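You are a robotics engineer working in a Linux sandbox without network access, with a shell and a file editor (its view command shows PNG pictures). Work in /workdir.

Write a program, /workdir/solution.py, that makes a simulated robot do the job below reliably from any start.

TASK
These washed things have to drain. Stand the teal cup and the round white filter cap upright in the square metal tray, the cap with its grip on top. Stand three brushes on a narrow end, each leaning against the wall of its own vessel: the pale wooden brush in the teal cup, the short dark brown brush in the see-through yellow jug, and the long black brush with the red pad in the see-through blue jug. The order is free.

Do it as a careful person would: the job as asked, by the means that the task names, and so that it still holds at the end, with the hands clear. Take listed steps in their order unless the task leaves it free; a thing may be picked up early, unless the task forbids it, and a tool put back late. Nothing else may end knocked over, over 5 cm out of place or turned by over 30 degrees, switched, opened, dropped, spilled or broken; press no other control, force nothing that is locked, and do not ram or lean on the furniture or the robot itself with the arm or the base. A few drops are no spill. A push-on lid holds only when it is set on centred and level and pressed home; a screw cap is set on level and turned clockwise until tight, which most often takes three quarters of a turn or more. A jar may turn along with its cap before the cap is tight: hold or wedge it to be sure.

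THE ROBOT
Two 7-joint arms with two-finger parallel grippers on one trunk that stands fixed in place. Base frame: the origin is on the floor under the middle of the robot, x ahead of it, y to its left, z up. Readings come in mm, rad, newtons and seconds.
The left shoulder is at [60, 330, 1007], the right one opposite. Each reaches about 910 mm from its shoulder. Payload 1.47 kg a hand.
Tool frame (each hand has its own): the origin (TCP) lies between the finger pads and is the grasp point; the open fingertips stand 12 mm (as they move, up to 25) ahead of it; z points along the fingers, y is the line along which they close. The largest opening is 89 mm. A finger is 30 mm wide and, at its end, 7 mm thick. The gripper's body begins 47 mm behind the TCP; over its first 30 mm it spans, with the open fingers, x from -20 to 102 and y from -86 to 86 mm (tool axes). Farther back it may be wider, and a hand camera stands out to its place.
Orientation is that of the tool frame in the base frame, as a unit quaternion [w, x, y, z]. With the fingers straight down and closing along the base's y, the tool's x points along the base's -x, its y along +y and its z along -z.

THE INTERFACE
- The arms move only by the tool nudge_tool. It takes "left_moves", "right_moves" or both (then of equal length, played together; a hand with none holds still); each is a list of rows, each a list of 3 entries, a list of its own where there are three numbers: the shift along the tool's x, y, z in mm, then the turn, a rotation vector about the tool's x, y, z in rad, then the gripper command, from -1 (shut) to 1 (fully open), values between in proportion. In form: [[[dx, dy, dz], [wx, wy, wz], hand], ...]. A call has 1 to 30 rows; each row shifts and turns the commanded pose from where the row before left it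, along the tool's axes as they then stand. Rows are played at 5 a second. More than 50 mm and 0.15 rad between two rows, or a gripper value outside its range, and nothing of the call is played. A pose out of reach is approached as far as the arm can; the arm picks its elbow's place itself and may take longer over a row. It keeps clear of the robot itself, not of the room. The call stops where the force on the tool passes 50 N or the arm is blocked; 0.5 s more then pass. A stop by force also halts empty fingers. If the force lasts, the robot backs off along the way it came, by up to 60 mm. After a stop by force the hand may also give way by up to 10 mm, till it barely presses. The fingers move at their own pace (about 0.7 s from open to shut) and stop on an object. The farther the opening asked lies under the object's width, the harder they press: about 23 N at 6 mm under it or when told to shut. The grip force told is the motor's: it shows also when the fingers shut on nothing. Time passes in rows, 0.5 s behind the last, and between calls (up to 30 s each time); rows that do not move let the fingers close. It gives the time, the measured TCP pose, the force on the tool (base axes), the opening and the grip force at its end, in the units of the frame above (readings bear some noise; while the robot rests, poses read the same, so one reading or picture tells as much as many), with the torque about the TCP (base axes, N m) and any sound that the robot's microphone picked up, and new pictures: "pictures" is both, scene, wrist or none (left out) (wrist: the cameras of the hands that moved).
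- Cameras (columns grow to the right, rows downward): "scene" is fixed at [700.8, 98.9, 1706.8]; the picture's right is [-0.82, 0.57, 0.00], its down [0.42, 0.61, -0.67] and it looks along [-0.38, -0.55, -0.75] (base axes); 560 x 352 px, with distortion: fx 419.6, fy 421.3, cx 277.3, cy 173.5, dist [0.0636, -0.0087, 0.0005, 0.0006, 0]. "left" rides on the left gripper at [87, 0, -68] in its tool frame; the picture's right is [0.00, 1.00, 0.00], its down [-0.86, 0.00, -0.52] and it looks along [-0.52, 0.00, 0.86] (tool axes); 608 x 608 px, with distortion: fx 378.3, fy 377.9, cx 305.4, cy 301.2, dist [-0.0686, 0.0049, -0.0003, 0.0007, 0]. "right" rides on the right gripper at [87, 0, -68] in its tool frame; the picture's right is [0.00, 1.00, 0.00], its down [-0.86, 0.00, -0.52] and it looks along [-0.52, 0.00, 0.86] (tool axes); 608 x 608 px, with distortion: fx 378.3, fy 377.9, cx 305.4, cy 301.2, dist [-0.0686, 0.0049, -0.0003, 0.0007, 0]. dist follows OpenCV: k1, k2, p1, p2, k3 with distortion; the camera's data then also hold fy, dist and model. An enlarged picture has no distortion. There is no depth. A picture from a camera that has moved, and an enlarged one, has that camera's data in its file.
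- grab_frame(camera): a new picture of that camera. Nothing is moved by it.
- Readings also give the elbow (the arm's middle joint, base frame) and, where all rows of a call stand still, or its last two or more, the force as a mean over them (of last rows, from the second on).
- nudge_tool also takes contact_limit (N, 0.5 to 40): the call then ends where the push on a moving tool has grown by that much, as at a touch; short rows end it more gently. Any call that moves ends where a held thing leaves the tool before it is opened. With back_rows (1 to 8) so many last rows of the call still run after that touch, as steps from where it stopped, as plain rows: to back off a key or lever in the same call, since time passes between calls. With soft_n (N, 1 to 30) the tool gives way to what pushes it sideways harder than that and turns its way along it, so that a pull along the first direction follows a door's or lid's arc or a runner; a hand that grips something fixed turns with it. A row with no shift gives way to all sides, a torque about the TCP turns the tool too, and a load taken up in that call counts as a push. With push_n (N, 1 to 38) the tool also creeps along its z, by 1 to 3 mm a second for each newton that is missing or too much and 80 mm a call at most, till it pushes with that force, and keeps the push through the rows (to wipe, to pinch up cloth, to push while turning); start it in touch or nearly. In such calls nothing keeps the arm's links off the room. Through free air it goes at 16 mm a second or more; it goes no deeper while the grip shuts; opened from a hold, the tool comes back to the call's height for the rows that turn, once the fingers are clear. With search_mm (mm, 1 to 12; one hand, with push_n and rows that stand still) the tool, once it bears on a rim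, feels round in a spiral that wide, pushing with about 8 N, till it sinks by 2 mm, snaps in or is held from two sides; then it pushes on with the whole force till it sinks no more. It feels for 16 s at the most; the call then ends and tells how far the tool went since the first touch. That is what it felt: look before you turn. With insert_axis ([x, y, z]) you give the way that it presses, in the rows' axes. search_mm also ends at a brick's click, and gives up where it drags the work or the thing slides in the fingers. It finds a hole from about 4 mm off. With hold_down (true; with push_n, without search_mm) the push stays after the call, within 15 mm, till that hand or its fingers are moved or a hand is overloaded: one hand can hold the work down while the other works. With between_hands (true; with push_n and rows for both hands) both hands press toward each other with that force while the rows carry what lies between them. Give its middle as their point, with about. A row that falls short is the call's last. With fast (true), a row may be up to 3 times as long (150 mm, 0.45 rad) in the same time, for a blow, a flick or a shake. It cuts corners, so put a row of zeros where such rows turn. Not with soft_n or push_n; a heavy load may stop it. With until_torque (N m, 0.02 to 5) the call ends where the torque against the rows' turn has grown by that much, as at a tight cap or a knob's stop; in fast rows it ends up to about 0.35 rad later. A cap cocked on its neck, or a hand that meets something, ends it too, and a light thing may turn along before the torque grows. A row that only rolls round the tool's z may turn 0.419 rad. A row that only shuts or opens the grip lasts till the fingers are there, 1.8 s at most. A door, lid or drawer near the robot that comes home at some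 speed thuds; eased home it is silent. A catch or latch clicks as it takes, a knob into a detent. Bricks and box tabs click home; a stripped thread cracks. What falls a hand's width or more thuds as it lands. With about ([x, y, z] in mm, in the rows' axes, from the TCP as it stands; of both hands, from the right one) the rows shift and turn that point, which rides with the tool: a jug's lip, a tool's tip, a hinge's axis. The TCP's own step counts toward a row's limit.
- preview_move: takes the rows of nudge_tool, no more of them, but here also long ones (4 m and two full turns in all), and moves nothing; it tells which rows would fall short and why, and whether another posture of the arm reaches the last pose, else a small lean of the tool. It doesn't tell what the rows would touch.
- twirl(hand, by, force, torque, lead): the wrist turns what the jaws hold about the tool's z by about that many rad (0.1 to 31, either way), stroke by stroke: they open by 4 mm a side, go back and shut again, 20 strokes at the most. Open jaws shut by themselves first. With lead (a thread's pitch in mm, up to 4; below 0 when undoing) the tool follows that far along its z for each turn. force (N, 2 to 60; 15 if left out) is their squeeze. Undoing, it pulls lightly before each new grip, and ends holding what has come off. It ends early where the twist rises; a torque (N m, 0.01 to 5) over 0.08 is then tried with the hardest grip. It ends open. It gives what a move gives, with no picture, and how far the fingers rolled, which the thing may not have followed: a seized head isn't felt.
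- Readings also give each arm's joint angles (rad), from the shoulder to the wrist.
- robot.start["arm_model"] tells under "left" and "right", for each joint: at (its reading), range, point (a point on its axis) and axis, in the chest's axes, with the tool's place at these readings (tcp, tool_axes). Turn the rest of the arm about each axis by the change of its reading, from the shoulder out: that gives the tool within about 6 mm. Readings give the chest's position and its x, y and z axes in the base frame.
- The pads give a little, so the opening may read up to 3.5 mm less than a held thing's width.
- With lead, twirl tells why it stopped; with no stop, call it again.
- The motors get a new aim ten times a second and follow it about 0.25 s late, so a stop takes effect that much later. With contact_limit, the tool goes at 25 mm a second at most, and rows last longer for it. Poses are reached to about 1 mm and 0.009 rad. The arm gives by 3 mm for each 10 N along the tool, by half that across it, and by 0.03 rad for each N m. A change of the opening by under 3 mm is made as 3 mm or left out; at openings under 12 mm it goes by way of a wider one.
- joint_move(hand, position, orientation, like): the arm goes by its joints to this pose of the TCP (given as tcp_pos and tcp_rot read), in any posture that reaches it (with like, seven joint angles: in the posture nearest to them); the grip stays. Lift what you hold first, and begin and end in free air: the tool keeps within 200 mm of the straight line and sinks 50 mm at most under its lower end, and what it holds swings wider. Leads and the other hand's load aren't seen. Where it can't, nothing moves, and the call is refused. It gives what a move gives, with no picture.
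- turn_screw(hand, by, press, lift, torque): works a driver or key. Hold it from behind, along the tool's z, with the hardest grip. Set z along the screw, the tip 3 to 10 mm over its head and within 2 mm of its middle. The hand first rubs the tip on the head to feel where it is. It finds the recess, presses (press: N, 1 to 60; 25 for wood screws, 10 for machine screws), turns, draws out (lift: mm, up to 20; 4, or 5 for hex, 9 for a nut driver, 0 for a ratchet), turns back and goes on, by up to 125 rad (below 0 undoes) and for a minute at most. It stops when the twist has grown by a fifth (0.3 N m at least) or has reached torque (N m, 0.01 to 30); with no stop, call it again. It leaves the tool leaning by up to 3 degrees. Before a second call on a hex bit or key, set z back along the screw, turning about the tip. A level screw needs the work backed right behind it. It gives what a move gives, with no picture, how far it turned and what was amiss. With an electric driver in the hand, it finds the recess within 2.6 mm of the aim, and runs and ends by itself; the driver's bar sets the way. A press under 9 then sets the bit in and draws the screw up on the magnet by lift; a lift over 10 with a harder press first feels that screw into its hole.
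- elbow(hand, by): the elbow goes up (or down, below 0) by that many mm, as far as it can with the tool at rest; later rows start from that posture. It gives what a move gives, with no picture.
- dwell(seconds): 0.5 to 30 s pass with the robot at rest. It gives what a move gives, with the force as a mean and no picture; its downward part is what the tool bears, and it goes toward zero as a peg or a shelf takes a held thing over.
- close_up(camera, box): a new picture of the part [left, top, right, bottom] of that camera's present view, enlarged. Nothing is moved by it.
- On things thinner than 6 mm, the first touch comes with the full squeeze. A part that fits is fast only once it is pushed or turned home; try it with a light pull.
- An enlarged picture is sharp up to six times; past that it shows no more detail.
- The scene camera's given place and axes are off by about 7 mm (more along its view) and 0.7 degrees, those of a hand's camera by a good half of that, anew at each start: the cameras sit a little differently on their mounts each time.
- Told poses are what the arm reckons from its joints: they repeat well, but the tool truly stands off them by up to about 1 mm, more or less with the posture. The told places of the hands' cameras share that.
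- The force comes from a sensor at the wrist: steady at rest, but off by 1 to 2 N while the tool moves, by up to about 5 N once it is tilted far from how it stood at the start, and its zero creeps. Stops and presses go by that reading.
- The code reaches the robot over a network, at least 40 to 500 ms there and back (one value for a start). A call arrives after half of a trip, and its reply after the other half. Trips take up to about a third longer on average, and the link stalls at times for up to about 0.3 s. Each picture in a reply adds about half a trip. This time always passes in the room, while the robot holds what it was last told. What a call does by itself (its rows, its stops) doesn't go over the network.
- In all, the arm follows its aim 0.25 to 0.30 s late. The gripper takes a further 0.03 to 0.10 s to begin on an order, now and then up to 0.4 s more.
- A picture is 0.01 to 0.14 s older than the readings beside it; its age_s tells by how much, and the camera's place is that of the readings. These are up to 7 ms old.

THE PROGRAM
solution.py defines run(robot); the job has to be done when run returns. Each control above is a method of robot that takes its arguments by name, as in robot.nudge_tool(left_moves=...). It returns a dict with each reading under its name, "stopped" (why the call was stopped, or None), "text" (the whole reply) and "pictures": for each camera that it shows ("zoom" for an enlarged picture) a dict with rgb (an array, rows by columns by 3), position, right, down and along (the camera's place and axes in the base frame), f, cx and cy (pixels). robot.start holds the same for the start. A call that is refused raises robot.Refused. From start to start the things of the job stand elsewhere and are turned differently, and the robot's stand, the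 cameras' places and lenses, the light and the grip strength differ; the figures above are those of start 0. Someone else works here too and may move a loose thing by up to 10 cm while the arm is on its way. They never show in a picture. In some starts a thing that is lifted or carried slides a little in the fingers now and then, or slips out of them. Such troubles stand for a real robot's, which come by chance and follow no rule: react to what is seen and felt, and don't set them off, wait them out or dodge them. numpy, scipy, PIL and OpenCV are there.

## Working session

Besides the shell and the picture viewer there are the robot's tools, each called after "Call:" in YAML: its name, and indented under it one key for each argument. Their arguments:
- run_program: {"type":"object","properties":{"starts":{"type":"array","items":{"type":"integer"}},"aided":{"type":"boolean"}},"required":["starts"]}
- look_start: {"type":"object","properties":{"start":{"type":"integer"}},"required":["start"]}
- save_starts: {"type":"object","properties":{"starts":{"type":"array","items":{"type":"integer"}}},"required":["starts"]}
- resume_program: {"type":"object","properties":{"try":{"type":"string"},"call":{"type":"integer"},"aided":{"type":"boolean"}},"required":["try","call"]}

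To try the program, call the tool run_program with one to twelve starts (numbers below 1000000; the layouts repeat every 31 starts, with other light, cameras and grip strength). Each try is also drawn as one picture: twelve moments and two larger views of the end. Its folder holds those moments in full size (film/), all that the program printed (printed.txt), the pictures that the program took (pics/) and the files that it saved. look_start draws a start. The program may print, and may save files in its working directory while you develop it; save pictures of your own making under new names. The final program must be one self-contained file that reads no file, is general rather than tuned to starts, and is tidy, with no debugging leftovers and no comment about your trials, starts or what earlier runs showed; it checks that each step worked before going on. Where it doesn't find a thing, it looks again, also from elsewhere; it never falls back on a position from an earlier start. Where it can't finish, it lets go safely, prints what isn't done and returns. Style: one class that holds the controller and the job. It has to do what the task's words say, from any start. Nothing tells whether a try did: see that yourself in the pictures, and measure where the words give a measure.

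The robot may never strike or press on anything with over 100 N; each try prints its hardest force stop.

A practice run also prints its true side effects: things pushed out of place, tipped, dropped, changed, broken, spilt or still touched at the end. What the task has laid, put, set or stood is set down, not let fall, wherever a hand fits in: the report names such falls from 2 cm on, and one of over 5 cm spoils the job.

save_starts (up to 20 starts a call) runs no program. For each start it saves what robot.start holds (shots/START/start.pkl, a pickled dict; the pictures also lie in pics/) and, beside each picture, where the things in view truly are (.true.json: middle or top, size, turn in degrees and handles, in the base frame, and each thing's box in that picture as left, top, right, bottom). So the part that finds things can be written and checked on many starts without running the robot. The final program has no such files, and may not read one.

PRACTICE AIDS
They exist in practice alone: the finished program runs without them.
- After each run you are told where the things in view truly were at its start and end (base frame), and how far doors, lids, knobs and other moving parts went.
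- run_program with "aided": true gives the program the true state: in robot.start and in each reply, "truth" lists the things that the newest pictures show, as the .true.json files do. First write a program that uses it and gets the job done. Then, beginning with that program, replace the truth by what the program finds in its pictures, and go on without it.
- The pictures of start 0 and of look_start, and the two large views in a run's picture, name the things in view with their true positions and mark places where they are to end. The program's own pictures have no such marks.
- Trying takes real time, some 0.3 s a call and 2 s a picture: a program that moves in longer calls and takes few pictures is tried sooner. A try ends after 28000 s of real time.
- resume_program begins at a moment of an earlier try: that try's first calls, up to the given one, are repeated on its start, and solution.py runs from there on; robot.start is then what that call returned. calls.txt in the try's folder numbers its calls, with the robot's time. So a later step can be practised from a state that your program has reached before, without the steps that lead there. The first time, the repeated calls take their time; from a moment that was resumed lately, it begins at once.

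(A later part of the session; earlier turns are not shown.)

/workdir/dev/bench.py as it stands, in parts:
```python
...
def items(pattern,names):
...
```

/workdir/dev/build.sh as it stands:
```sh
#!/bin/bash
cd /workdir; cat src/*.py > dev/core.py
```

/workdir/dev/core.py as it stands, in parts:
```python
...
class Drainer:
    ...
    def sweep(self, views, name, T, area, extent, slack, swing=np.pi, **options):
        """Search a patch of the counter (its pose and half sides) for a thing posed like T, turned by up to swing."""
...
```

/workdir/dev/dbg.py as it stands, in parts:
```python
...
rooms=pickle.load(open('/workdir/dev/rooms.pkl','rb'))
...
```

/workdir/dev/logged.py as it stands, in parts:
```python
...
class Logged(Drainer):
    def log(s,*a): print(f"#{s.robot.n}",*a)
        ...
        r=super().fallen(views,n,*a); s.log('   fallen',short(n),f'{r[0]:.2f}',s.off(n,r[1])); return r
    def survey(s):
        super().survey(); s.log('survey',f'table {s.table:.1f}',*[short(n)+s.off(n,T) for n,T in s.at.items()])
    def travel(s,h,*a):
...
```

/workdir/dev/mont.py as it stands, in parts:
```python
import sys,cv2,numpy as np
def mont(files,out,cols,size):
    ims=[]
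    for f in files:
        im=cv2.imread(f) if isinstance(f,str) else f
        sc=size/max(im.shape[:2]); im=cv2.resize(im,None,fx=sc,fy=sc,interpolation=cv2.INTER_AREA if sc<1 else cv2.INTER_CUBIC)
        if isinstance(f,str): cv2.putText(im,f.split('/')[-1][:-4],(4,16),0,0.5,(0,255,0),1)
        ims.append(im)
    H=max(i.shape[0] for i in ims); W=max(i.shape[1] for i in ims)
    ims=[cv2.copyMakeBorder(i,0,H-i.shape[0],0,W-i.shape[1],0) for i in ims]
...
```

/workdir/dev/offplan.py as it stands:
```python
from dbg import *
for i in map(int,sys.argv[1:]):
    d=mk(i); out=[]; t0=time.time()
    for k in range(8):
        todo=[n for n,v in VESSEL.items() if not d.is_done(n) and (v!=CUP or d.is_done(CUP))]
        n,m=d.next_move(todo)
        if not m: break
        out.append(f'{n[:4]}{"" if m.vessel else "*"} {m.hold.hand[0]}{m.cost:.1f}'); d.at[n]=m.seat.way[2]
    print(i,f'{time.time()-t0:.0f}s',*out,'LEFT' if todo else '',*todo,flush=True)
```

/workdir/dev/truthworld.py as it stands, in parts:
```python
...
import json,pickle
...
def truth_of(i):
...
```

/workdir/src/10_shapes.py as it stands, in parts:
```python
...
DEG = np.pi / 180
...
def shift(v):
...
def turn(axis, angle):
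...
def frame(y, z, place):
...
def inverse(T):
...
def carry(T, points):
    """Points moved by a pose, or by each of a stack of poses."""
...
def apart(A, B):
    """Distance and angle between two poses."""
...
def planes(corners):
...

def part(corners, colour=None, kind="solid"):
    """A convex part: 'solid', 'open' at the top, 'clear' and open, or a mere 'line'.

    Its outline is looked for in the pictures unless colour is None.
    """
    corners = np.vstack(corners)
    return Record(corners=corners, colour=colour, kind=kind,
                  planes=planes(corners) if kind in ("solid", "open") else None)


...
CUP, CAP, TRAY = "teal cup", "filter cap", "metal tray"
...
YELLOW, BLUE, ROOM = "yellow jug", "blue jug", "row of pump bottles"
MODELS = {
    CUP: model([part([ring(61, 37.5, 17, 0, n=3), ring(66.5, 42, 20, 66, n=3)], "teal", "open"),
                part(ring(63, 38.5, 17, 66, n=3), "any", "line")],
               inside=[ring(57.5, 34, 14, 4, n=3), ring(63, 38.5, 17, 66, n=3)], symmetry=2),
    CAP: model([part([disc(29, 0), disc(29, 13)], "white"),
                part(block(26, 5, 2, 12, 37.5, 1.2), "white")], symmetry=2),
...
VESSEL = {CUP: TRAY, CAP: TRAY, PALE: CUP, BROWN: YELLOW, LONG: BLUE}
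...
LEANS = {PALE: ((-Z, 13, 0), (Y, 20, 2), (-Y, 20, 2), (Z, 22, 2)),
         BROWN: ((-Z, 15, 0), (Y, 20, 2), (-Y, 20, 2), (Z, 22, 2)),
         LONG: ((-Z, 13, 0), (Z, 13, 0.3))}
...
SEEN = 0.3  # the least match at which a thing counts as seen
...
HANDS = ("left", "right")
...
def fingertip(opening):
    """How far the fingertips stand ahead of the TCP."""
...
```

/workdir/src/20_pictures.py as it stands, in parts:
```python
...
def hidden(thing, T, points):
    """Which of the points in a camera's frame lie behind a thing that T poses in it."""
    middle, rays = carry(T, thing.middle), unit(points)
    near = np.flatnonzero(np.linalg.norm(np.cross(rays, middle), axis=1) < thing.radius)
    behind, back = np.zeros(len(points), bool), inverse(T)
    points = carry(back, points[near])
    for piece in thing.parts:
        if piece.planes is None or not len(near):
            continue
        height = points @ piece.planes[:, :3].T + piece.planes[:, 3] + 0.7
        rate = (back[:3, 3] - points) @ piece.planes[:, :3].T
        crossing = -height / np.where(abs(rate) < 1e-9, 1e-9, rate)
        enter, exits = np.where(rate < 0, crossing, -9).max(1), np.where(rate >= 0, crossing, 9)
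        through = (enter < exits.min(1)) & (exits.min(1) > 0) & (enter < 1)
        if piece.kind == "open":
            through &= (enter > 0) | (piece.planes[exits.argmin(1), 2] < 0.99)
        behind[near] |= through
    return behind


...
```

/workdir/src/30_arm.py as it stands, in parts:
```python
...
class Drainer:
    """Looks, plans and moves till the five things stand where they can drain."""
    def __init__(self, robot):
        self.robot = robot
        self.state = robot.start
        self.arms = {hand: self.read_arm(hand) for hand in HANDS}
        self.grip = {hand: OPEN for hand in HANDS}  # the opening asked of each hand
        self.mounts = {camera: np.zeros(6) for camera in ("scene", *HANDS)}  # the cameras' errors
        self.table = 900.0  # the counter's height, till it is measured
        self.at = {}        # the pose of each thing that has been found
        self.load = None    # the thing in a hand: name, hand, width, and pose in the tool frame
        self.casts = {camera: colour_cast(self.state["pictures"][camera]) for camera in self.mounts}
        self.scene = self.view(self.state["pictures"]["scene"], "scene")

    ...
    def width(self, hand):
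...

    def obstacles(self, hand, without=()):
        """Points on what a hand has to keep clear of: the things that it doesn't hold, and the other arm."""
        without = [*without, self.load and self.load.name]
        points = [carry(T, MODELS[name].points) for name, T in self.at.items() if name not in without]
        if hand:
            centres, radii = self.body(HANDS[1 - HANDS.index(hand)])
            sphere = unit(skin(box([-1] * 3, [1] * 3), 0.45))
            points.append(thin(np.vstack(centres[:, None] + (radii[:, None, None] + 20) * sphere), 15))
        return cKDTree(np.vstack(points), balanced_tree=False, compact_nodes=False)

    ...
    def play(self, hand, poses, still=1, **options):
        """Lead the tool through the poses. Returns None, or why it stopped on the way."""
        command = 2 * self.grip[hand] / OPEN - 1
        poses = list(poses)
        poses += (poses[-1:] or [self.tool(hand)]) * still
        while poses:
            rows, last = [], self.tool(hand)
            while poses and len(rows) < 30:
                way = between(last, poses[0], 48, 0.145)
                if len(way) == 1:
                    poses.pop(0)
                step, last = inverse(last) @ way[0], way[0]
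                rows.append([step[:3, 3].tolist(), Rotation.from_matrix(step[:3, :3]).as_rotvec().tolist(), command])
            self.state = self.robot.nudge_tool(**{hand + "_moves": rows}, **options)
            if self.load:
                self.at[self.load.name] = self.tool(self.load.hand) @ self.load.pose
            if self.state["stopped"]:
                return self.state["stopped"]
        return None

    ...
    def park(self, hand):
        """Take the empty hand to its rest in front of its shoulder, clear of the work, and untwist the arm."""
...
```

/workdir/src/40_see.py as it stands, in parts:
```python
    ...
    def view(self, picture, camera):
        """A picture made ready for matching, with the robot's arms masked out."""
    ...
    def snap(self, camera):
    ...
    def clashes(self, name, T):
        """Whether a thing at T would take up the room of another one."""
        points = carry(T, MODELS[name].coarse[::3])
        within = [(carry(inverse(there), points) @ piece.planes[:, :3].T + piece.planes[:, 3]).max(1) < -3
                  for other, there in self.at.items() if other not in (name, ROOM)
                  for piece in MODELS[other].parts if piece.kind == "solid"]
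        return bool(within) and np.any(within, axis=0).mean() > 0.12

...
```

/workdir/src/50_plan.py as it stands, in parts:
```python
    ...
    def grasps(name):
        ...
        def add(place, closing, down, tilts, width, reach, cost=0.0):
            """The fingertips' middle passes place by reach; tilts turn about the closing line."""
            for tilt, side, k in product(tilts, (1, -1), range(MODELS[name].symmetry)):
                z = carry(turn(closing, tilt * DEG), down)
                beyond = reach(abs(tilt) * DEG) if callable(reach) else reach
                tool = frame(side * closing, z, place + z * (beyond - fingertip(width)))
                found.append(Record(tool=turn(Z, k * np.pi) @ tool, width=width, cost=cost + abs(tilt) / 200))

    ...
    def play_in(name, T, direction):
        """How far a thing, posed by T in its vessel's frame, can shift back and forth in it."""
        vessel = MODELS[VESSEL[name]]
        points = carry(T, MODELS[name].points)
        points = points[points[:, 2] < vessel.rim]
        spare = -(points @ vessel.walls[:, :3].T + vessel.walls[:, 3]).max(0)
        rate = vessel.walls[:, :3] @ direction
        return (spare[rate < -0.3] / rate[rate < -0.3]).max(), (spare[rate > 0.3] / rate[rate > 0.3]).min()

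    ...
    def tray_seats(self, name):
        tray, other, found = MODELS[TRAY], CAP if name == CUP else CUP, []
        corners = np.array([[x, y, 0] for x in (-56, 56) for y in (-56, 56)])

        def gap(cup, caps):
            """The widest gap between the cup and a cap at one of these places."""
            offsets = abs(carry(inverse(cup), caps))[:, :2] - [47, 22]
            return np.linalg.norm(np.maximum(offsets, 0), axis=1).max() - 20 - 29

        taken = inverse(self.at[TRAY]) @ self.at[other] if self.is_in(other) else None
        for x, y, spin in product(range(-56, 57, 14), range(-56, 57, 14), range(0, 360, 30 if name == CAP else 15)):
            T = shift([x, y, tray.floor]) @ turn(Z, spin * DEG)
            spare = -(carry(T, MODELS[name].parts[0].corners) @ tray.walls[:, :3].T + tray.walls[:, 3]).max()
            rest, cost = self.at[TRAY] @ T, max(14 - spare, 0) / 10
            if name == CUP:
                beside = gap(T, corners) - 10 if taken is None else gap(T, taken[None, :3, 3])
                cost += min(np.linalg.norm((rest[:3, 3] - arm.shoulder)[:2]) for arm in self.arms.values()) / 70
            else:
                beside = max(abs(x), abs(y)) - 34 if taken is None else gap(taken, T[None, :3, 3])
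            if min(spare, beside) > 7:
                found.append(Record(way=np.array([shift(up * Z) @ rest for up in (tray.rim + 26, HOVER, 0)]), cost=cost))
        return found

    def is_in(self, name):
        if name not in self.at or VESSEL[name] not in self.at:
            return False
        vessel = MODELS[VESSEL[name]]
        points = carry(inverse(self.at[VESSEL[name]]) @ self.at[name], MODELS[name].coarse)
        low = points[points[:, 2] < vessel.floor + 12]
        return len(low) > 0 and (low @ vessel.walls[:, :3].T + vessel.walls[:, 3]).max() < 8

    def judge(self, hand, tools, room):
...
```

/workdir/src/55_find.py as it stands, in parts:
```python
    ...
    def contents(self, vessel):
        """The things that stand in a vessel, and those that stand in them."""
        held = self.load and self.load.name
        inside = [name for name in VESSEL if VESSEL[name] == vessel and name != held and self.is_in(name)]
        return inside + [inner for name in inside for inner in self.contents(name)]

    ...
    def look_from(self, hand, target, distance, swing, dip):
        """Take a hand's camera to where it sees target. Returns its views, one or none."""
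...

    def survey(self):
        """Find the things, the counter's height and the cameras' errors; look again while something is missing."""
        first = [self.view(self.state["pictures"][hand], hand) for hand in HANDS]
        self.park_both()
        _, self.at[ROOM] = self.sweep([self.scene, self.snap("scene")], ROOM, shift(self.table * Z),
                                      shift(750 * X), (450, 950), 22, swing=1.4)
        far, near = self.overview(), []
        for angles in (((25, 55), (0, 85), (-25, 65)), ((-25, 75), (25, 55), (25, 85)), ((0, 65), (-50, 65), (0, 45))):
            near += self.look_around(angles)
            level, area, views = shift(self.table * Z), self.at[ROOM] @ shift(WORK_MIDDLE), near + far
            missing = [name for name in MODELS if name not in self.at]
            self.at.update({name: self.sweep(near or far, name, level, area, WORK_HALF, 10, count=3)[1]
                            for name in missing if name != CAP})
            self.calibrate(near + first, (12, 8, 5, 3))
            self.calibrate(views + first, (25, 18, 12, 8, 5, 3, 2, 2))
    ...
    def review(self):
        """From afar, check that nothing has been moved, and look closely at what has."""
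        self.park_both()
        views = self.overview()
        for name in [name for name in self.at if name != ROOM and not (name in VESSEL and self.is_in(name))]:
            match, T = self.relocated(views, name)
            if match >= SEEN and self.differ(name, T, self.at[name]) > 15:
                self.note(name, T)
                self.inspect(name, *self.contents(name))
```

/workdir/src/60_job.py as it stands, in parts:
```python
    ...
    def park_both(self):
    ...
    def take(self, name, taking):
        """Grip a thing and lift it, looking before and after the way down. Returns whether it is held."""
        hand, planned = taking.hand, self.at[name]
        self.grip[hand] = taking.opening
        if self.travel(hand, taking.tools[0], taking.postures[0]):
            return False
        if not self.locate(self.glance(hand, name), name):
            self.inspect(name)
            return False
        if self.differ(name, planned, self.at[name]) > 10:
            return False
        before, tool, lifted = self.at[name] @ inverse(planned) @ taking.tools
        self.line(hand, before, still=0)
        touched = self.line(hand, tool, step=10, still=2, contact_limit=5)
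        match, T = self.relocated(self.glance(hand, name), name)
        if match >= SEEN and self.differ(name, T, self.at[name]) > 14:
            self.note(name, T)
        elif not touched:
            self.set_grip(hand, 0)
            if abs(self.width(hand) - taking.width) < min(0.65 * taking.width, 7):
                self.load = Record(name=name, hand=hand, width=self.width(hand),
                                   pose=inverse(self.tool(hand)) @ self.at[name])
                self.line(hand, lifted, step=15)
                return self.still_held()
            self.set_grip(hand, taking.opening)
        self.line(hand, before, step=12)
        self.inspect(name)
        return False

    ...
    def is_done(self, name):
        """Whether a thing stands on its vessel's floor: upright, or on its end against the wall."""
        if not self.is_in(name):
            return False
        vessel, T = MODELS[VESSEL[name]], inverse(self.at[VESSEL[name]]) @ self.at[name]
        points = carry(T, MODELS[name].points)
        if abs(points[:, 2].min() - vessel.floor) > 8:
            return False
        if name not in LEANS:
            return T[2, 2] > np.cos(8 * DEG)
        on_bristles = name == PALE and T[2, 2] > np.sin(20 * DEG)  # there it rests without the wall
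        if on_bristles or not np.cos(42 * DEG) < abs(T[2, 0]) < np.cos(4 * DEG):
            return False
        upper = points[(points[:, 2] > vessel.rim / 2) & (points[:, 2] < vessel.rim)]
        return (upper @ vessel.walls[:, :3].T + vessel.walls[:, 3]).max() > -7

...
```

```bash
cd /workdir/dev && cat > troom2.py <<'EOF'
from dbg import *
def room_truth(i):
    A,B=truth_of(i),truth_of(i%31); n=[k for k in A if k in B]
    a=np.array([A[k][:3,3] for k in n]); b=np.array([B[k][:3,3] for k in n]); a0,b0=a-a.mean(0),b-b.mean(0)
    th=np.arctan2((b0[:,0]*a0[:,1]-b0[:,1]*a0[:,0]).sum(),(a0[:,:2]*b0[:,:2]).sum())
    M=shift(a.mean(0))@turn(Z,th)@shift(-b.mean(0)); return M@rooms[i%31],np.abs(carry(M,b)-a).max(),np.linalg.norm(a-b,axis=1).max()
if __name__=='__main__':
  for i in map(int,sys.argv[1:]):
    s=pickle.load(open(f'/workdir/shots/{i}/start.pkl','rb')); d=Drainer(Record(start=s)); G,res,mv=room_truth(i)
    m,T=d.sweep([d.scene],ROOM,shift(d.table*Z),shift(750*X),(450,950),22,swing=1.4); e=apart(T,G)
    print(f'{i}:m{m:.2f},{e[0]:.0f}mm,{e[1]/DEG:.0f}°(res{res:.0f},mv{mv:.0f})',end=' ',flush=True)
EOF
python troom2.py $(seq 200 209) > /tmp/a.txt 2>&1 & python troom2.py $(seq 210 219) > /tmp/b.txt 2>&1; wait; cat /tmp/a.txt /tmp/b.txt
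```

```text
200:m0.18,20mm,14°(res0,mv0) 201:m0.36,16mm,2°(res1,mv1) 202:m0.41,13mm,2°(res0,mv0) 203:m0.34,23mm,11°(res0,mv0) 204:m0.40,8mm,2°(res0,mv0) 205:m0.42,17mm,1°(res0,mv0) 206:m0.45,10mm,0°(res0,mv0) 207:m0.42,10mm,0°(res0,mv0) 208:m0.30,16mm,1°(res1,mv1) 209:m0.41,9mm,0°(res0,mv0) 210:m0.46,17mm,2°(res0,mv0) 211:m0.26,19mm,4°(res0,mv0) 212:m0.39,29mm,1°(res1,mv1) 213:m0.41,7mm,1°(res1,mv1) 214:m0.28,30mm,2°(res0,mv0) 215:m0.41,36mm,1°(res0,mv0) 216:m0.40,10mm,0°(res0,mv0) 217:m0.45,20mm,2°(res0,mv0) 218:m0.36,15mm,2°(res0,mv0) 219:m0.33,25mm,2°(res1,mv1) 
```

```bash
cd /workdir && cat > dev/sub.py <<'EOF'
def sub(path,old,new):
    path='/workdir/'+path; s=open(path).read(); assert s.count(old)==1,(path,old,s.count(old)); open(path,'w').write(s.replace(old,new))
EOF
PYTHONPATH=dev python - <<'EOF'
from sub import sub
p='src/55_find.py'
sub(p,'''    def survey(self):
        """Find the things, the counter's height and the cameras' errors; look again while something is missing."""
        first = [self.view(self.state["pictures"][hand], hand) for hand in HANDS]
        self.park_both()
        _, self.at[ROOM] = self.sweep([self.scene, self.snap("scene")], ROOM, shift(self.table * Z),
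                                      shift(750 * X), (450, 950), 22, swing=1.4)
''','''    def find_counter(self):
        """Find the row of bottles by the scene camera; if that is unsure, the hands look out from their rests."""
        views = [self.scene, self.snap("scene")]
        for bearings in ((), (-30, 30)):
            for hand in HANDS:
                for bearing in bearings:
                    ahead = carry(turn(Z, bearing * DEG), 800 * X) + (self.table + 60) * Z
                    views += self.look_from(hand, self.arms[hand].shoulder * [1, 1, 0] + ahead, 560, 0, 35)
                self.park(hand)
            match, T = self.sweep(views, ROOM, shift(self.table * Z), shift(750 * X), (450, 950), 22, swing=1.4)
            if match >= SEEN:
                break
        self.at[ROOM] = T

    def survey(self):
        """Find the things, the counter's height and the cameras' errors; look again while something is missing."""
        first = [self.view(self.state["pictures"][hand], hand) for hand in HANDS]
        self.park_both()
        self.find_counter()
''')
sub(p,'''        held = self.load and self.load.name
        inside = [name for name in VESSEL if VESSEL[name] == vessel and name != held and self.is_in(name)]
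''','''        inside = [name for name in VESSEL if VESSEL[name] == vessel and name not in self.carried() and self.is_in(name)]
''')
p='src/30_arm.py'
sub(p,'''    def obstacles(self, hand, without=()):''','''    def carried(self):
        return [self.load.name, *self.load.riders] if self.load else []

    def obstacles(self, hand, without=()):''')
sub(p,'without = [*without, self.load and self.load.name]','without = [*without, *self.carried()]')
sub(p,'''                self.at[self.load.name] = self.tool(self.load.hand) @ self.load.pose
''','''                T = self.at[self.load.name] = self.tool(self.load.hand) @ self.load.pose
                self.at.update({name: T @ within for name, within in self.load.riders.items()})
''')
sub(p,'name, hand, width, and pose in the tool frame','name, hand, width, pose in the tool frame, and riders in it')
p='src/60_job.py'
sub(p,'''                self.load = Record(name=name, hand=hand, width=self.width(hand),
''','''                riders = {inner: inverse(self.at[name]) @ self.at[inner] for inner in self.contents(name)}
                self.load = Record(name=name, hand=hand, width=self.width(hand), riders=riders,
''')
sub(p,'''        if name not in LEANS:
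            return T[2, 2] > np.cos(8 * DEG)
''','''        if name not in LEANS:
            return T[2, 2] > np.cos(8 * DEG) and not (name == CAP and self.is_in(CAP, CUP))
''')
p='src/50_plan.py'
sub(p,'''    def is_in(self, name):
        if name not in self.at or VESSEL[name] not in self.at:
            return False
        vessel = MODELS[VESSEL[name]]
        points = carry(inverse(self.at[VESSEL[name]]) @ self.at[name], MODELS[name].coarse)
        low = points[points[:, 2] < vessel.floor + 12]
        return len(low) > 0 and (low @ vessel.walls[:, :3].T + vessel.walls[:, 3]).max() < 8
''','''    def is_in(self, name, vessel=None):
        """Whether a thing reaches down to the floor of a vessel, by default its own."""
        vessel = vessel or VESSEL.get(name)
        if name not in self.at or vessel not in self.at:
            return False
        points = carry(inverse(self.at[vessel]) @ self.at[name], MODELS[name].coarse)
        low = points[points[:, 2] < MODELS[vessel].floor + 12]
        return len(low) > 0 and beyond(MODELS[vessel].walls, low).max() < 8
''')
sub(p,'spare = -(points @ vessel.walls[:, :3].T + vessel.walls[:, 3]).max(0)','spare = -beyond(vessel.walls, points).max(0)')
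sub(p,'spare = -(carry(T, MODELS[name].parts[0].corners) @ tray.walls[:, :3].T + tray.walls[:, 3]).max()','spare = -beyond(tray.walls, carry(T, MODELS[name].parts[0].corners)).max()')
sub(p,'''                beyond = reach(abs(tilt) * DEG) if callable(reach) else reach
                tool = frame(side * closing, z, place + z * (beyond - fingertip(width)))''','''                past = reach(abs(tilt) * DEG) if callable(reach) else reach
                tool = frame(side * closing, z, place + z * (past - fingertip(width)))''')
sub('src/60_job.py','return (upper @ vessel.walls[:, :3].T + vessel.walls[:, 3]).max() > -7','return beyond(vessel.walls, upper).max() > -7')
sub('src/40_see.py','(carry(inverse(there), points) @ piece.planes[:, :3].T + piece.planes[:, 3]).max(1) < -3','beyond(piece.planes, carry(inverse(there), points)).max(1) < -3')
sub('src/20_pictures.py','height = points @ piece.planes[:, :3].T + piece.planes[:, 3] + 0.7','height = beyond(piece.planes, points) + 0.7')
sub('src/10_shapes.py','''def part(corners''','''def beyond(faces, points):
    """How far each point lies outside each of the planes."""
    return points @ faces[:, :3].T + faces[:, 3]


def part(corners''')
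sub('src/55_find.py','if name != ROOM and not (name in VESSEL and self.is_in(name))]','if name != ROOM and not self.is_in(name)]')
sub('dev/logged.py','''    def survey(s):''','''    def find_counter(s):
        super().find_counter(); s.first_room=s.at[ROOM]; s.log('counter found')
    def survey(s):''')
sub('dev/logged.py',"s.log('survey',f'table {s.table:.1f}',","s.log('survey',f'table {s.table:.1f}','room moved %.0f %.2f'%apart(s.first_room,s.at[ROOM]),")
EOF
bash dev/build.sh; cd dev; python offplan.py 3 18
```

```text
3 8s teal r10.3 filt r2.9 pale r1.3 dark l2.1 long l1.4 
18 16s teal l9.0 filt l1.7 pale l1.3 long l1.8 dark* l4.7 dark l3.9 
```

Call:
run_program:
  starts: [200,203,211,214,205,206,207,208,209,210,212,213]
  aided: true

```text
start 200: the program ran to its end; ended at 599 s after 225 calls; force stops 0; side effects: none; picture: runs/017_start200/film.png
truly, at the start (base frame, mm): clothes brush middle [555.0, -12.0, 909.0], turned 93.0 degrees; catch jug middle [822.0, 10.0, 956.0], turned 3.0 degrees; suede brush middle [670.0, 101.0, 920.0], turned -49.0 degrees; measuring jug middle [724.0, 300.0, 949.0], turned 39.0 degrees; steam water cup middle [666.0, -19.0, 932.0], turned 3.0 degrees; steel tray middle [794.0, -193.0, 921.0], turned 3.0 degrees; pump filter middle [645.0, -268.0, 918.0], turned -71.0 degrees; collar brush middle [538.0, -232.0, 920.0], turned 102.0 degrees
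truly, at the end (base frame, mm): clothes brush middle [830.0, 18.0, 1025.0], turned 18.0 degrees; catch jug middle [822.0, 11.0, 956.0], turned 2.0 degrees; suede brush middle [714.0, 291.0, 951.0], turned -140.0 degrees; measuring jug middle [724.0, 300.0, 949.0], turned 39.0 degrees; steam water cup middle [785.0, -220.0, 936.0], turned -12.0 degrees; steel tray middle [794.0, -193.0, 921.0], turned 3.0 degrees; pump filter middle [819.0, -137.0, 922.0], turned -27.0 degrees; collar brush middle [824.0, -228.0, 966.0], turned 168.0 degrees; denim patch middle [326.0, -593.0, 900.0], its own corners [[264.0, -672.0, 900.0], [400.0, -654.0, 901.0], [387.0, -517.0, 900.0], [251.0, -535.0, 902.0]], 100% lying open
truly, parts that move: water distiller head turns from 0 (shut) to 100 (open) degrees: -0 at the start, -0 to -0 on the way, -0 at the end; water distiller switch turns from -7 (shut) to 7 (open) degrees: -7 at the start, -7 to -7 on the way, -7 at the end; top second findings cabinet drawer slides from 0 (shut) to 125 (open) mm: 0 at the start, 0 to 0 on the way, 0 at the end; top left findings cabinet drawer slides from 0 (shut) to 125 (open) mm: 0 at the start, 0 to 0 on the way, 0 at the end; toggle bin turns from 0 (shut) to 42 (open) degrees: -0 at the start, -0 to -0 on the way, -0 at the end; dial turns from 0 (shut) to 355 (open) degrees: 0 at the start, 0 to 0 on the way, 0 at the end; detergent pump slides from 0 (shut) to 18 (open) mm: -0 at the start, -0 to -0 on the way, -0 at the end; softener pump slides from 0 (shut) to 18 (open) mm: -0 at the start, -0 to -0 on the way, -0 at the end

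start 203: the program ran to its end; ended at 575 s after 220 calls; force stops 0; side effects: none; picture: runs/017_start203/film.png
truly, at the start (base frame, mm): clothes brush middle [548.0, -95.0, 903.0], turned 84.0 degrees; catch jug middle [801.0, -65.0, 950.0], turned -81.0 degrees; suede brush middle [680.0, 20.0, 914.0], turned -6.0 degrees; measuring jug middle [758.0, 137.0, 943.0], turned -75.0 degrees; steam water cup middle [641.0, -90.0, 926.0], turned -97.0 degrees; steel tray middle [754.0, -379.0, 915.0], turned 174.0 degrees; pump filter middle [522.0, -345.0, 912.0], turned 43.0 degrees; collar brush middle [561.0, -269.0, 914.0], turned -6.0 degrees
truly, at the end (base frame, mm): clothes brush middle [772.0, -62.0, 1008.0], turned -150.0 degrees; catch jug middle [802.0, -65.0, 950.0], turned -81.0 degrees; suede brush middle [759.0, 150.0, 945.0], turned 133.0 degrees; measuring jug middle [759.0, 137.0, 943.0], turned -75.0 degrees; steam water cup middle [727.0, -392.0, 930.0], turned -111.0 degrees; steel tray middle [754.0, -379.0, 915.0], turned 174.0 degrees; pump filter middle [805.0, -441.0, 916.0], turned -7.0 degrees; collar brush middle [742.0, -398.0, 959.0], turned 159.0 degrees
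truly, parts that move: detergent pump slides from 0 (shut) to 18 (open) mm: -0 at the start, -0 to -0 on the way, -0 at the end; softener pump slides from 0 (shut) to 18 (open) mm: -0 at the start, -0 to -0 on the way, -0 at the end; water distiller switch turns from -7 (shut) to 7 (open) degrees: -7 at the start, -7 to -7 on the way, -7 at the end; dial turns from 0 (shut) to 355 (open) degrees: 0 at the start, 0 to 0 on the way, 0 at the end; oxy bleach pump slides from 0 (shut) to 18 (open) mm: -0 at the start, -0 to -0 on the way, -0 at the end; water distiller head turns from 0 (shut) to 100 (open) degrees: -0 at the start, -0 to -0 on the way, -0 at the end

start 211: the program ran to its end; ended at 670 s after 256 calls; force stops 0; side effects: none; picture: runs/017_start211/film.png
truly, at the start (base frame, mm): clothes brush middle [552.0, -81.0, 903.0], turned 89.0 degrees; catch jug middle [799.0, 37.0, 950.0], turned -86.0 degrees; suede brush middle [684.0, 73.0, 913.0], turned -60.0 degrees; measuring jug middle [718.0, 209.0, 942.0], turned -33.0 degrees; steam water cup middle [661.0, -95.0, 925.0], turned -1.0 degrees; steel tray middle [778.0, -277.0, 915.0], turned -1.0 degrees; pump filter middle [587.0, -344.0, 911.0], turned -1.0 degrees; collar brush middle [546.0, -257.0, 913.0], turned 13.0 degrees
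truly, at the end (base frame, mm): clothes brush middle [767.0, 44.0, 1017.0], turned -161.0 degrees; catch jug middle [799.0, 37.0, 950.0], turned -86.0 degrees; suede brush middle [707.0, 216.0, 945.0], turned 147.0 degrees; measuring jug middle [718.0, 209.0, 942.0], turned -33.0 degrees; steam water cup middle [752.0, -289.0, 929.0], turned -77.0 degrees; steel tray middle [778.0, -277.0, 915.0], turned -1.0 degrees; pump filter middle [837.0, -222.0, 915.0], turned -1.0 degrees; collar brush middle [768.0, -286.0, 959.0], turned -163.0 degrees
truly, parts that move: water distiller head turns from 0 (shut) to 100 (open) degrees: -0 at the start, -0 to -0 on the way, -0 at the end; water distiller switch turns from -7 (shut) to 7 (open) degrees: -7 at the start, -7 to -7 on the way, -7 at the end; dial turns from 0 (shut) to 355 (open) degrees: 0 at the start, 0 to 0 on the way, 0 at the end; detergent pump slides from 0 (shut) to 18 (open) mm: -0 at the start, -0 to -0 on the way, -0 at the end; softener pump slides from 0 (shut) to 18 (open) mm: -0 at the start, -0 to -0 on the way, -0 at the end; oxy bleach pump slides from 0 (shut) to 18 (open) mm: -0 at the start, -0 to -0 on the way, -0 at the end

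start 214: the program ran to its end; ended at 576 s after 218 calls; force stops 0; side effects: none; picture: runs/017_start214/film.png
truly, at the start (base frame, mm): clothes brush middle [590.0, -110.0, 920.0], turned 84.0 degrees; catch jug middle [856.0, -104.0, 967.0], turned 92.0 degrees; suede brush middle [703.0, -1.0, 931.0], turned 126.0 degrees; measuring jug middle [797.0, 213.0, 960.0], turned -42.0 degrees; steam water cup middle [698.0, -134.0, 943.0], turned -6.0 degrees; steel tray middle [797.0, -327.0, 932.0], turned -6.0 degrees; pump filter middle [574.0, -365.0, 929.0], turned 117.0 degrees; collar brush middle [609.0, -291.0, 931.0], turned -6.0 degrees
truly, at the end (base frame, mm): clothes brush middle [829.0, -107.0, 1035.0], turned 150.0 degrees; catch jug middle [855.0, -103.0, 967.0], turned 91.0 degrees; suede brush middle [790.0, 226.0, 962.0], turned -12.0 degrees; measuring jug middle [798.0, 213.0, 960.0], turned -42.0 degrees; steam water cup middle [785.0, -355.0, 947.0], turned -21.0 degrees; steel tray middle [797.0, -327.0, 932.0], turned -6.0 degrees; pump filter middle [830.0, -274.0, 933.0], turned 144.0 degrees; collar brush middle [822.0, -369.0, 976.0], turned 161.0 degrees
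truly, parts that move: detergent pump slides from 0 (shut) to 18 (open) mm: -0 at the start, -0 to -0 on the way, -0 at the end; softener pump slides from 0 (shut) to 18 (open) mm: -0 at the start, -0 to -0 on the way, -0 at the end; water distiller switch turns from -7 (shut) to 7 (open) degrees: -7 at the start, -7 to -7 on the way, -7 at the end; water distiller head turns from 0 (shut) to 100 (open) degrees: -0 at the start, -0 to -0 on the way, -0 at the end; dial turns from 0 (shut) to 355 (open) degrees: 0 at the start, 0 to 0 on the way, 0 at the end; oxy bleach pump slides from 0 (shut) to 18 (open) mm: -0 at the start, -0 to -0 on the way, -0 at the end

start 205: the program ran to its end; ended at 590 s after 214 calls; force stops 0; side effects: none; picture: runs/017_start205/film.png
truly, at the start (base frame, mm): clothes brush middle [508.0, -78.0, 915.0], turned 86.0 degrees; catch jug middle [769.0, -5.0, 962.0], turned 71.0 degrees; suede brush middle [645.0, 51.0, 925.0], turned -54.0 degrees; measuring jug middle [751.0, 224.0, 954.0], turned 75.0 degrees; steam water cup middle [617.0, -98.0, 937.0], turned -4.0 degrees; steel tray middle [725.0, -286.0, 927.0], turned -4.0 degrees; pump filter middle [499.0, -317.0, 923.0], turned -4.0 degrees; collar brush middle [526.0, -253.0, 925.0], turned -4.0 degrees
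truly, at the end (base frame, mm): clothes brush middle [733.0, -40.0, 1029.0], turned -153.0 degrees; catch jug middle [768.0, -7.0, 962.0], turned 69.0 degrees; suede brush middle [753.0, 206.0, 956.0], turned -158.0 degrees; measuring jug middle [752.0, 224.0, 954.0], turned 75.0 degrees; steam water cup middle [696.0, -299.0, 941.0], turned -80.0 degrees; steel tray middle [725.0, -286.0, 927.0], turned -4.0 degrees; pump filter middle [783.0, -250.0, 927.0], turned -4.0 degrees; collar brush middle [712.0, -295.0, 971.0], turned -166.0 degrees
truly, parts that move: detergent pump slides from 0 (shut) to 18 (open) mm: -0 at the start, -0 to -0 on the way, -0 at the end; softener pump slides from 0 (shut) to 18 (open) mm: -0 at the start, -0 to -0 on the way, -0 at the end; water distiller switch turns from -7 (shut) to 7 (open) degrees: -7 at the start, -7 to -7 on the way, -7 at the end; water distiller head turns from 0 (shut) to 100 (open) degrees: -0 at the start, -0 to -0 on the way, -0 at the end; dial turns from 0 (shut) to 355 (open) degrees: 0 at the start, 0 to 0 on the way, 0 at the end; oxy bleach pump slides from 0 (shut) to 18 (open) mm: -0 at the start, -0 to -0 on the way, -0 at the end; top rag chest drawer slides from 0 (shut) to 475 (open) mm: 0 at the start, 0 to 0 on the way, 0 at the end; second rag chest drawer slides from 0 (shut) to 475 (open) mm: 0 at the start, 0 to 0 on the way, 0 at the end

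start 206: the program ran to its end; ended at 543 s after 213 calls; force stops 0; side effects: none; picture: runs/017_start206/film.png
truly, at the start (base frame, mm): clothes brush middle [545.0, -30.0, 906.0], turned 84.0 degrees; catch jug middle [813.0, -38.0, 953.0], turned -3.0 degrees; suede brush middle [700.0, 15.0, 917.0], turned 93.0 degrees; measuring jug middle [798.0, 176.0, 946.0], turned -28.0 degrees; steam water cup middle [664.0, -118.0, 929.0], turned 84.0 degrees; steel tray middle [744.0, -322.0, 918.0], turned -91.0 degrees; pump filter middle [551.0, -326.0, 915.0], turned 79.0 degrees; collar brush middle [571.0, -243.0, 917.0], turned -3.0 degrees
truly, at the end (base frame, mm): clothes brush middle [768.0, -17.0, 1020.0], turned 145.0 degrees; catch jug middle [813.0, -38.0, 953.0], turned -3.0 degrees; suede brush middle [791.0, 185.0, 948.0], turned -13.0 degrees; measuring jug middle [801.0, 175.0, 946.0], turned -28.0 degrees; steam water cup middle [716.0, -336.0, 933.0], turned 73.0 degrees; steel tray middle [744.0, -322.0, 918.0], turned -91.0 degrees; pump filter middle [800.0, -379.0, 919.0], turned 148.0 degrees; collar brush middle [732.0, -340.0, 962.0], turned 163.0 degrees; denim patch middle [260.0, -621.0, 897.0], its own corners [[189.0, -693.0, 897.0], [327.0, -690.0, 898.0], [329.0, -553.0, 897.0], [192.0, -555.0, 899.0]], 100% lying open
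truly, parts that move: detergent pump slides from 0 (shut) to 18 (open) mm: -0 at the start, -0 to -0 on the way, -0 at the end; softener pump slides from 0 (shut) to 18 (open) mm: -0 at the start, -0 to -0 on the way, -0 at the end; water distiller switch turns from -7 (shut) to 7 (open) degrees: -7 at the start, -7 to -7 on the way, -7 at the end; dial turns from 0 (shut) to 355 (open) degrees: 0 at the start, 0 to 0 on the way, 0 at the end; oxy bleach pump slides from 0 (shut) to 18 (open) mm: -0 at the start, -0 to -0 on the way, -0 at the end; water distiller head turns from 0 (shut) to 100 (open) degrees: -0 at the start, -0 to -0 on the way, -0 at the end

start 207: the program ran to its end; ended at 774 s after 280 calls; force stops 0; side effects: none; picture: runs/017_start207/film.png
truly, at the start (base frame, mm): clothes brush middle [516.0, 3.0, 906.0], turned 91.0 degrees; catch jug middle [754.0, 51.0, 953.0], turned -90.0 degrees; suede brush middle [612.0, 114.0, 916.0], turned 52.0 degrees; measuring jug middle [688.0, 348.0, 945.0], turned 55.0 degrees; steam water cup middle [639.0, -41.0, 928.0], turned -85.0 degrees; steel tray middle [735.0, -249.0, 918.0], turned -173.0 degrees; pump filter middle [520.0, -254.0, 914.0], turned -5.0 degrees; collar brush middle [550.0, -169.0, 916.0], turned 1.0 degrees
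truly, at the end (base frame, mm): clothes brush middle [786.0, 64.0, 1021.0], turned -16.0 degrees; catch jug middle [758.0, 53.0, 953.0], turned -90.0 degrees; suede brush middle [680.0, 327.0, 947.0], turned 128.0 degrees; measuring jug middle [688.0, 348.0, 945.0], turned 55.0 degrees; steam water cup middle [709.0, -238.0, 932.0], turned -98.0 degrees; steel tray middle [735.0, -249.0, 918.0], turned -173.0 degrees; pump filter middle [800.0, -297.0, 918.0], turned 8.0 degrees; collar brush middle [725.0, -241.0, 962.0], turned 172.0 degrees; denim patch middle [272.0, -572.0, 897.0], its own corners [[207.0, -650.0, 896.0], [344.0, -635.0, 898.0], [334.0, -498.0, 897.0], [198.0, -512.0, 898.0]], 100% lying open
truly, parts that move: dial turns from 0 (shut) to 355 (open) degrees: 0 at the start, 0 to 0 on the way, 0 at the end; detergent pump slides from 0 (shut) to 18 (open) mm: -0 at the start, -0 to -0 on the way, -0 at the end; softener pump slides from 0 (shut) to 18 (open) mm: -0 at the start, -0 to -0 on the way, -0 at the end; water distiller switch turns from -7 (shut) to 7 (open) degrees: -7 at the start, -7 to -7 on the way, -7 at the end; water distiller head turns from 0 (shut) to 100 (open) degrees: -0 at the start, -0 to -0 on the way, -0 at the end; oxy bleach pump slides from 0 (shut) to 18 (open) mm: -0 at the start, -0 to -0 on the way, -0 at the end; top rag chest drawer slides from 0 (shut) to 475 (open) mm: 0 at the start, 0 to 0 on the way, 0 at the end; second rag chest drawer slides from 0 (shut) to 475 (open) mm: 0 at the start, 0 to 0 on the way, 0 at the end

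start 208: the program ran to its end; ended at 598 s after 222 calls; force stops 0; side effects: none; picture: runs/017_start208/film.png
truly, at the start (base frame, mm): clothes brush middle [509.0, -90.0, 913.0], turned 88.0 degrees; catch jug middle [785.0, -20.0, 960.0], turned 125.0 degrees; suede brush middle [618.0, 46.0, 923.0], turned -49.0 degrees; measuring jug middle [697.0, 203.0, 952.0], turned -39.0 degrees; steam water cup middle [619.0, -106.0, 935.0], turned -2.0 degrees; steel tray middle [733.0, -289.0, 925.0], turned -2.0 degrees; pump filter middle [568.0, -352.0, 921.0], turned -139.0 degrees; collar brush middle [534.0, -264.0, 923.0], turned -2.0 degrees
truly, at the end (base frame, mm): clothes brush middle [765.0, -46.0, 1027.0], turned -159.0 degrees; catch jug middle [785.0, -20.0, 960.0], turned 125.0 degrees; suede brush middle [688.0, 218.0, 954.0], turned -158.0 degrees; measuring jug middle [697.0, 203.0, 952.0], turned -39.0 degrees; steam water cup middle [709.0, -303.0, 939.0], turned -76.0 degrees; steel tray middle [733.0, -289.0, 925.0], turned -2.0 degrees; pump filter middle [792.0, -236.0, 925.0], turned -151.0 degrees; collar brush middle [723.0, -297.0, 969.0], turned -161.0 degrees
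truly, parts that move: softener pump slides from 0 (shut) to 18 (open) mm: -0 at the start, -0 to -0 on the way, -0 at the end; detergent pump slides from 0 (shut) to 18 (open) mm: -0 at the start, -0 to -0 on the way, -0 at the end; water distiller switch turns from -7 (shut) to 7 (open) degrees: -7 at the start, -7 to -7 on the way, -7 at the end; water distiller head turns from 0 (shut) to 100 (open) degrees: -0 at the start, -0 to -0 on the way, -0 at the end; dial turns from 0 (shut) to 355 (open) degrees: 0 at the start, 0 to 0 on the way, 0 at the end; oxy bleach pump slides from 0 (shut) to 18 (open) mm: -0 at the start, -0 to -0 on the way, -0 at the end

start 209: the program ran to its end; ended at 751 s after 257 calls; force stops 0; side effects: none; picture: runs/017_start209/film.png
truly, at the start (base frame, mm): clothes brush middle [523.0, -39.0, 914.0], turned 90.0 degrees; catch jug middle [782.0, 9.0, 961.0], turned 0.0 degrees; suede brush middle [643.0, 89.0, 924.0], turned 0.0 degrees; measuring jug middle [692.0, 280.0, 953.0], turned 14.0 degrees; steam water cup middle [634.0, -24.0, 936.0], turned -99.0 degrees; steel tray middle [728.0, -269.0, 926.0], turned 179.0 degrees; pump filter middle [563.0, -301.0, 922.0], turned 0.0 degrees; collar brush middle [553.0, -211.0, 924.0], turned 0.0 degrees
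truly, at the end (base frame, mm): clothes brush middle [732.0, 25.0, 1027.0], turned 151.0 degrees; catch jug middle [779.0, 10.0, 961.0], turned 5.0 degrees; suede brush middle [678.0, 272.0, 955.0], turned 133.0 degrees; measuring jug middle [692.0, 280.0, 953.0], turned 14.0 degrees; steam water cup middle [700.0, -284.0, 940.0], turned -106.0 degrees; steel tray middle [728.0, -269.0, 926.0], turned 179.0 degrees; pump filter middle [782.0, -326.0, 926.0], turned -30.0 degrees; collar brush middle [716.0, -290.0, 970.0], turned 164.0 degrees; denim patch middle [265.0, -608.0, 905.0], its own corners [[199.0, -684.0, 904.0], [336.0, -672.0, 905.0], [330.0, -535.0, 905.0], [193.0, -546.0, 906.0]], 100% lying open; descaling vinegar bottle cap middle [553.0, -691.0, 1104.0], turned -150.0 degrees
truly, parts that move: dial turns from 0 (shut) to 355 (open) degrees: 0 at the start, 0 to 0 on the way, 0 at the end; detergent pump slides from 0 (shut) to 18 (open) mm: -0 at the start, -0 to -0 on the way, -0 at the end; softener pump slides from 0 (shut) to 18 (open) mm: -0 at the start, -0 to -0 on the way, -0 at the end; water distiller head turns from 0 (shut) to 100 (open) degrees: -0 at the start, -0 to -0 on the way, -0 at the end; water distiller switch turns from -7 (shut) to 7 (open) degrees: -7 at the start, -7 to -7 on the way, -7 at the end; oxy bleach pump slides from 0 (shut) to 18 (open) mm: -0 at the start, -0 to -0 on the way, -0 at the end; top rag chest drawer slides from 0 (shut) to 475 (open) mm: 0 at the start, 0 to 0 on the way, 0 at the end; second rag chest drawer slides from 0 (shut) to 475 (open) mm: 0 at the start, 0 to 0 on the way, 0 at the end

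start 210: the program ran to its end; ended at 537 s after 204 calls; force stops 0; side effects: none; picture: runs/017_start210/film.png
truly, at the start (base frame, mm): clothes brush middle [442.0, -355.0, 904.0], turned 52.0 degrees; catch jug middle [675.0, -478.0, 951.0], turned -38.0 degrees; suede brush middle [573.0, -343.0, 914.0], turned -73.0 degrees; measuring jug middle [791.0, -218.0, 943.0], turned -38.0 degrees; steam water cup middle [521.0, -433.0, 926.0], turned -38.0 degrees; steel tray middle [481.0, -686.0, 916.0], turned 47.0 degrees; pump filter middle [343.0, -599.0, 912.0], turned -161.0 degrees; collar brush middle [359.0, -510.0, 914.0], turned -38.0 degrees
truly, at the end (base frame, mm): clothes brush middle [672.0, -495.0, 1019.0], turned -67.0 degrees; catch jug middle [676.0, -479.0, 951.0], turned -35.0 degrees; suede brush middle [785.0, -203.0, 946.0], turned -168.0 degrees; measuring jug middle [791.0, -216.0, 943.0], turned -42.0 degrees; steam water cup middle [454.0, -679.0, 930.0], turned -118.0 degrees; steel tray middle [481.0, -686.0, 916.0], turned 47.0 degrees; pump filter middle [560.0, -685.0, 916.0], turned -73.0 degrees; collar brush middle [468.0, -687.0, 960.0], turned -28.0 degrees
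truly, parts that move: water distiller switch turns from -7 (shut) to 7 (open) degrees: -7 at the start, -7 to -7 on the way, -7 at the end; water distiller head turns from 0 (shut) to 100 (open) degrees: -0 at the start, -0 to -0 on the way, -0 at the end; dial turns from 0 (shut) to 355 (open) degrees: 0 at the start, 0 to 0 on the way, 0 at the end; softener pump slides from 0 (shut) to 18 (open) mm: -0 at the start, -0 to -0 on the way, -0 at the end; detergent pump slides from 0 (shut) to 18 (open) mm: -0 at the start, -0 to -0 on the way, -0 at the end; oxy bleach pump slides from 0 (shut) to 18 (open) mm: -0 at the start, -0 to -0 on the way, -0 at the end; top rag chest drawer slides from 0 (shut) to 475 (open) mm: 0 at the start, 0 to 0 on the way, 0 at the end; second rag chest drawer slides from 0 (shut) to 475 (open) mm: 0 at the start, 0 to 0 on the way, 0 at the end

start 212: the program ran to its end; ended at 620 s after 233 calls; force stops 0; side effects: none; picture: runs/017_start212/film.png
truly, at the start (base frame, mm): clothes brush middle [534.0, -27.0, 912.0], turned 97.0 degrees; catch jug middle [807.0, 21.0, 959.0], turned -77.0 degrees; suede brush middle [619.0, 71.0, 923.0], turned 159.0 degrees; measuring jug middle [684.0, 326.0, 952.0], turned 82.0 degrees; steam water cup middle [645.0, -27.0, 935.0], turned 7.0 degrees; steel tray middle [766.0, -213.0, 924.0], turned 78.0 degrees; pump filter middle [604.0, -283.0, 921.0], turned 7.0 degrees; collar brush middle [548.0, -220.0, 923.0], turned -1.0 degrees
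truly, at the end (base frame, mm): clothes brush middle [775.0, 23.0, 1026.0], turned -152.0 degrees; catch jug middle [807.0, 21.0, 959.0], turned -77.0 degrees; suede brush middle [687.0, 310.0, 954.0], turned 37.0 degrees; measuring jug middle [684.0, 326.0, 952.0], turned 82.0 degrees; steam water cup middle [745.0, -234.0, 939.0], turned -12.0 degrees; steel tray middle [766.0, -213.0, 924.0], turned 78.0 degrees; pump filter middle [723.0, -146.0, 925.0], turned -42.0 degrees; collar brush middle [750.0, -218.0, 969.0], turned -102.0 degrees; denim patch middle [344.0, -622.0, 903.0], its own corners [[287.0, -705.0, 903.0], [422.0, -678.0, 904.0], [399.0, -542.0, 903.0], [265.0, -569.0, 905.0]], 100% lying open
truly, parts that move: dial turns from 0 (shut) to 355 (open) degrees: 0 at the start, 0 to 0 on the way, 0 at the end; detergent pump slides from 0 (shut) to 18 (open) mm: -0 at the start, -0 to -0 on the way, -0 at the end; softener pump slides from 0 (shut) to 18 (open) mm: -0 at the start, -0 to -0 on the way, -0 at the end; water distiller head turns from 0 (shut) to 100 (open) degrees: -0 at the start, -0 to -0 on the way, -0 at the end; water distiller switch turns from -7 (shut) to 7 (open) degrees: -7 at the start, -7 to -7 on the way, -7 at the end; oxy bleach pump slides from 0 (shut) to 18 (open) mm: -0 at the start, -0 to -0 on the way, -0 at the end; top rag chest drawer slides from 0 (shut) to 475 (open) mm: 0 at the start, 0 to 0 on the way, 0 at the end; second rag chest drawer slides from 0 (shut) to 475 (open) mm: 0 at the start, 0 to 0 on the way, 0 at the end

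start 213: the program did not end by itself; ended at 101 s after 34 calls; force stops 0; side effects: none; picture: runs/017_start213/film.png
truly, at the start (base frame, mm): clothes brush middle [573.0, -39.0, 913.0], turned 94.0 degrees; catch jug middle [838.0, 15.0, 960.0], turned -57.0 degrees; suede brush middle [647.0, 91.0, 924.0], turned 90.0 degrees; measuring jug middle [721.0, 296.0, 953.0], turned -66.0 degrees; steam water cup middle [684.0, -43.0, 936.0], turned 4.0 degrees; steel tray middle [799.0, -223.0, 925.0], turned 95.0 degrees; pump filter middle [633.0, -298.0, 922.0], turned 4.0 degrees; collar brush middle [616.0, -209.0, 924.0], turned 4.0 degrees
truly, at the end (base frame, mm): clothes brush middle [573.0, -39.0, 913.0], turned 94.0 degrees; catch jug middle [838.0, 15.0, 960.0], turned -57.0 degrees; suede brush middle [647.0, 91.0, 924.0], turned 90.0 degrees; measuring jug middle [721.0, 296.0, 953.0], turned -66.0 degrees; steam water cup middle [684.0, -43.0, 936.0], turned 4.0 degrees; steel tray middle [799.0, -223.0, 925.0], turned 95.0 degrees; pump filter middle [633.0, -298.0, 922.0], turned 4.0 degrees; collar brush middle [616.0, -209.0, 924.0], turned 4.0 degrees; denim patch middle [358.0, -625.0, 904.0], its own corners [[298.0, -706.0, 904.0], [434.0, -684.0, 905.0], [417.0, -548.0, 904.0], [282.0, -569.0, 906.0]], 100% lying open
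truly, parts that move: detergent pump slides from 0 (shut) to 18 (open) mm: -0 at the start, -0 to -0 on the way, -0 at the end; softener pump slides from 0 (shut) to 18 (open) mm: -0 at the start, -0 to -0 on the way, -0 at the end; water distiller switch turns from -7 (shut) to 7 (open) degrees: -7 at the start, -7 to -7 on the way, -7 at the end; dial turns from 0 (shut) to 355 (open) degrees: 0 at the start, 0 to 0 on the way, 0 at the end; oxy bleach pump slides from 0 (shut) to 18 (open) mm: -0 at the start, -0 to -0 on the way, -0 at the end; water distiller head turns from 0 (shut) to 100 (open) degrees: -0 at the start, -0 to -0 on the way, -0 at the end
```

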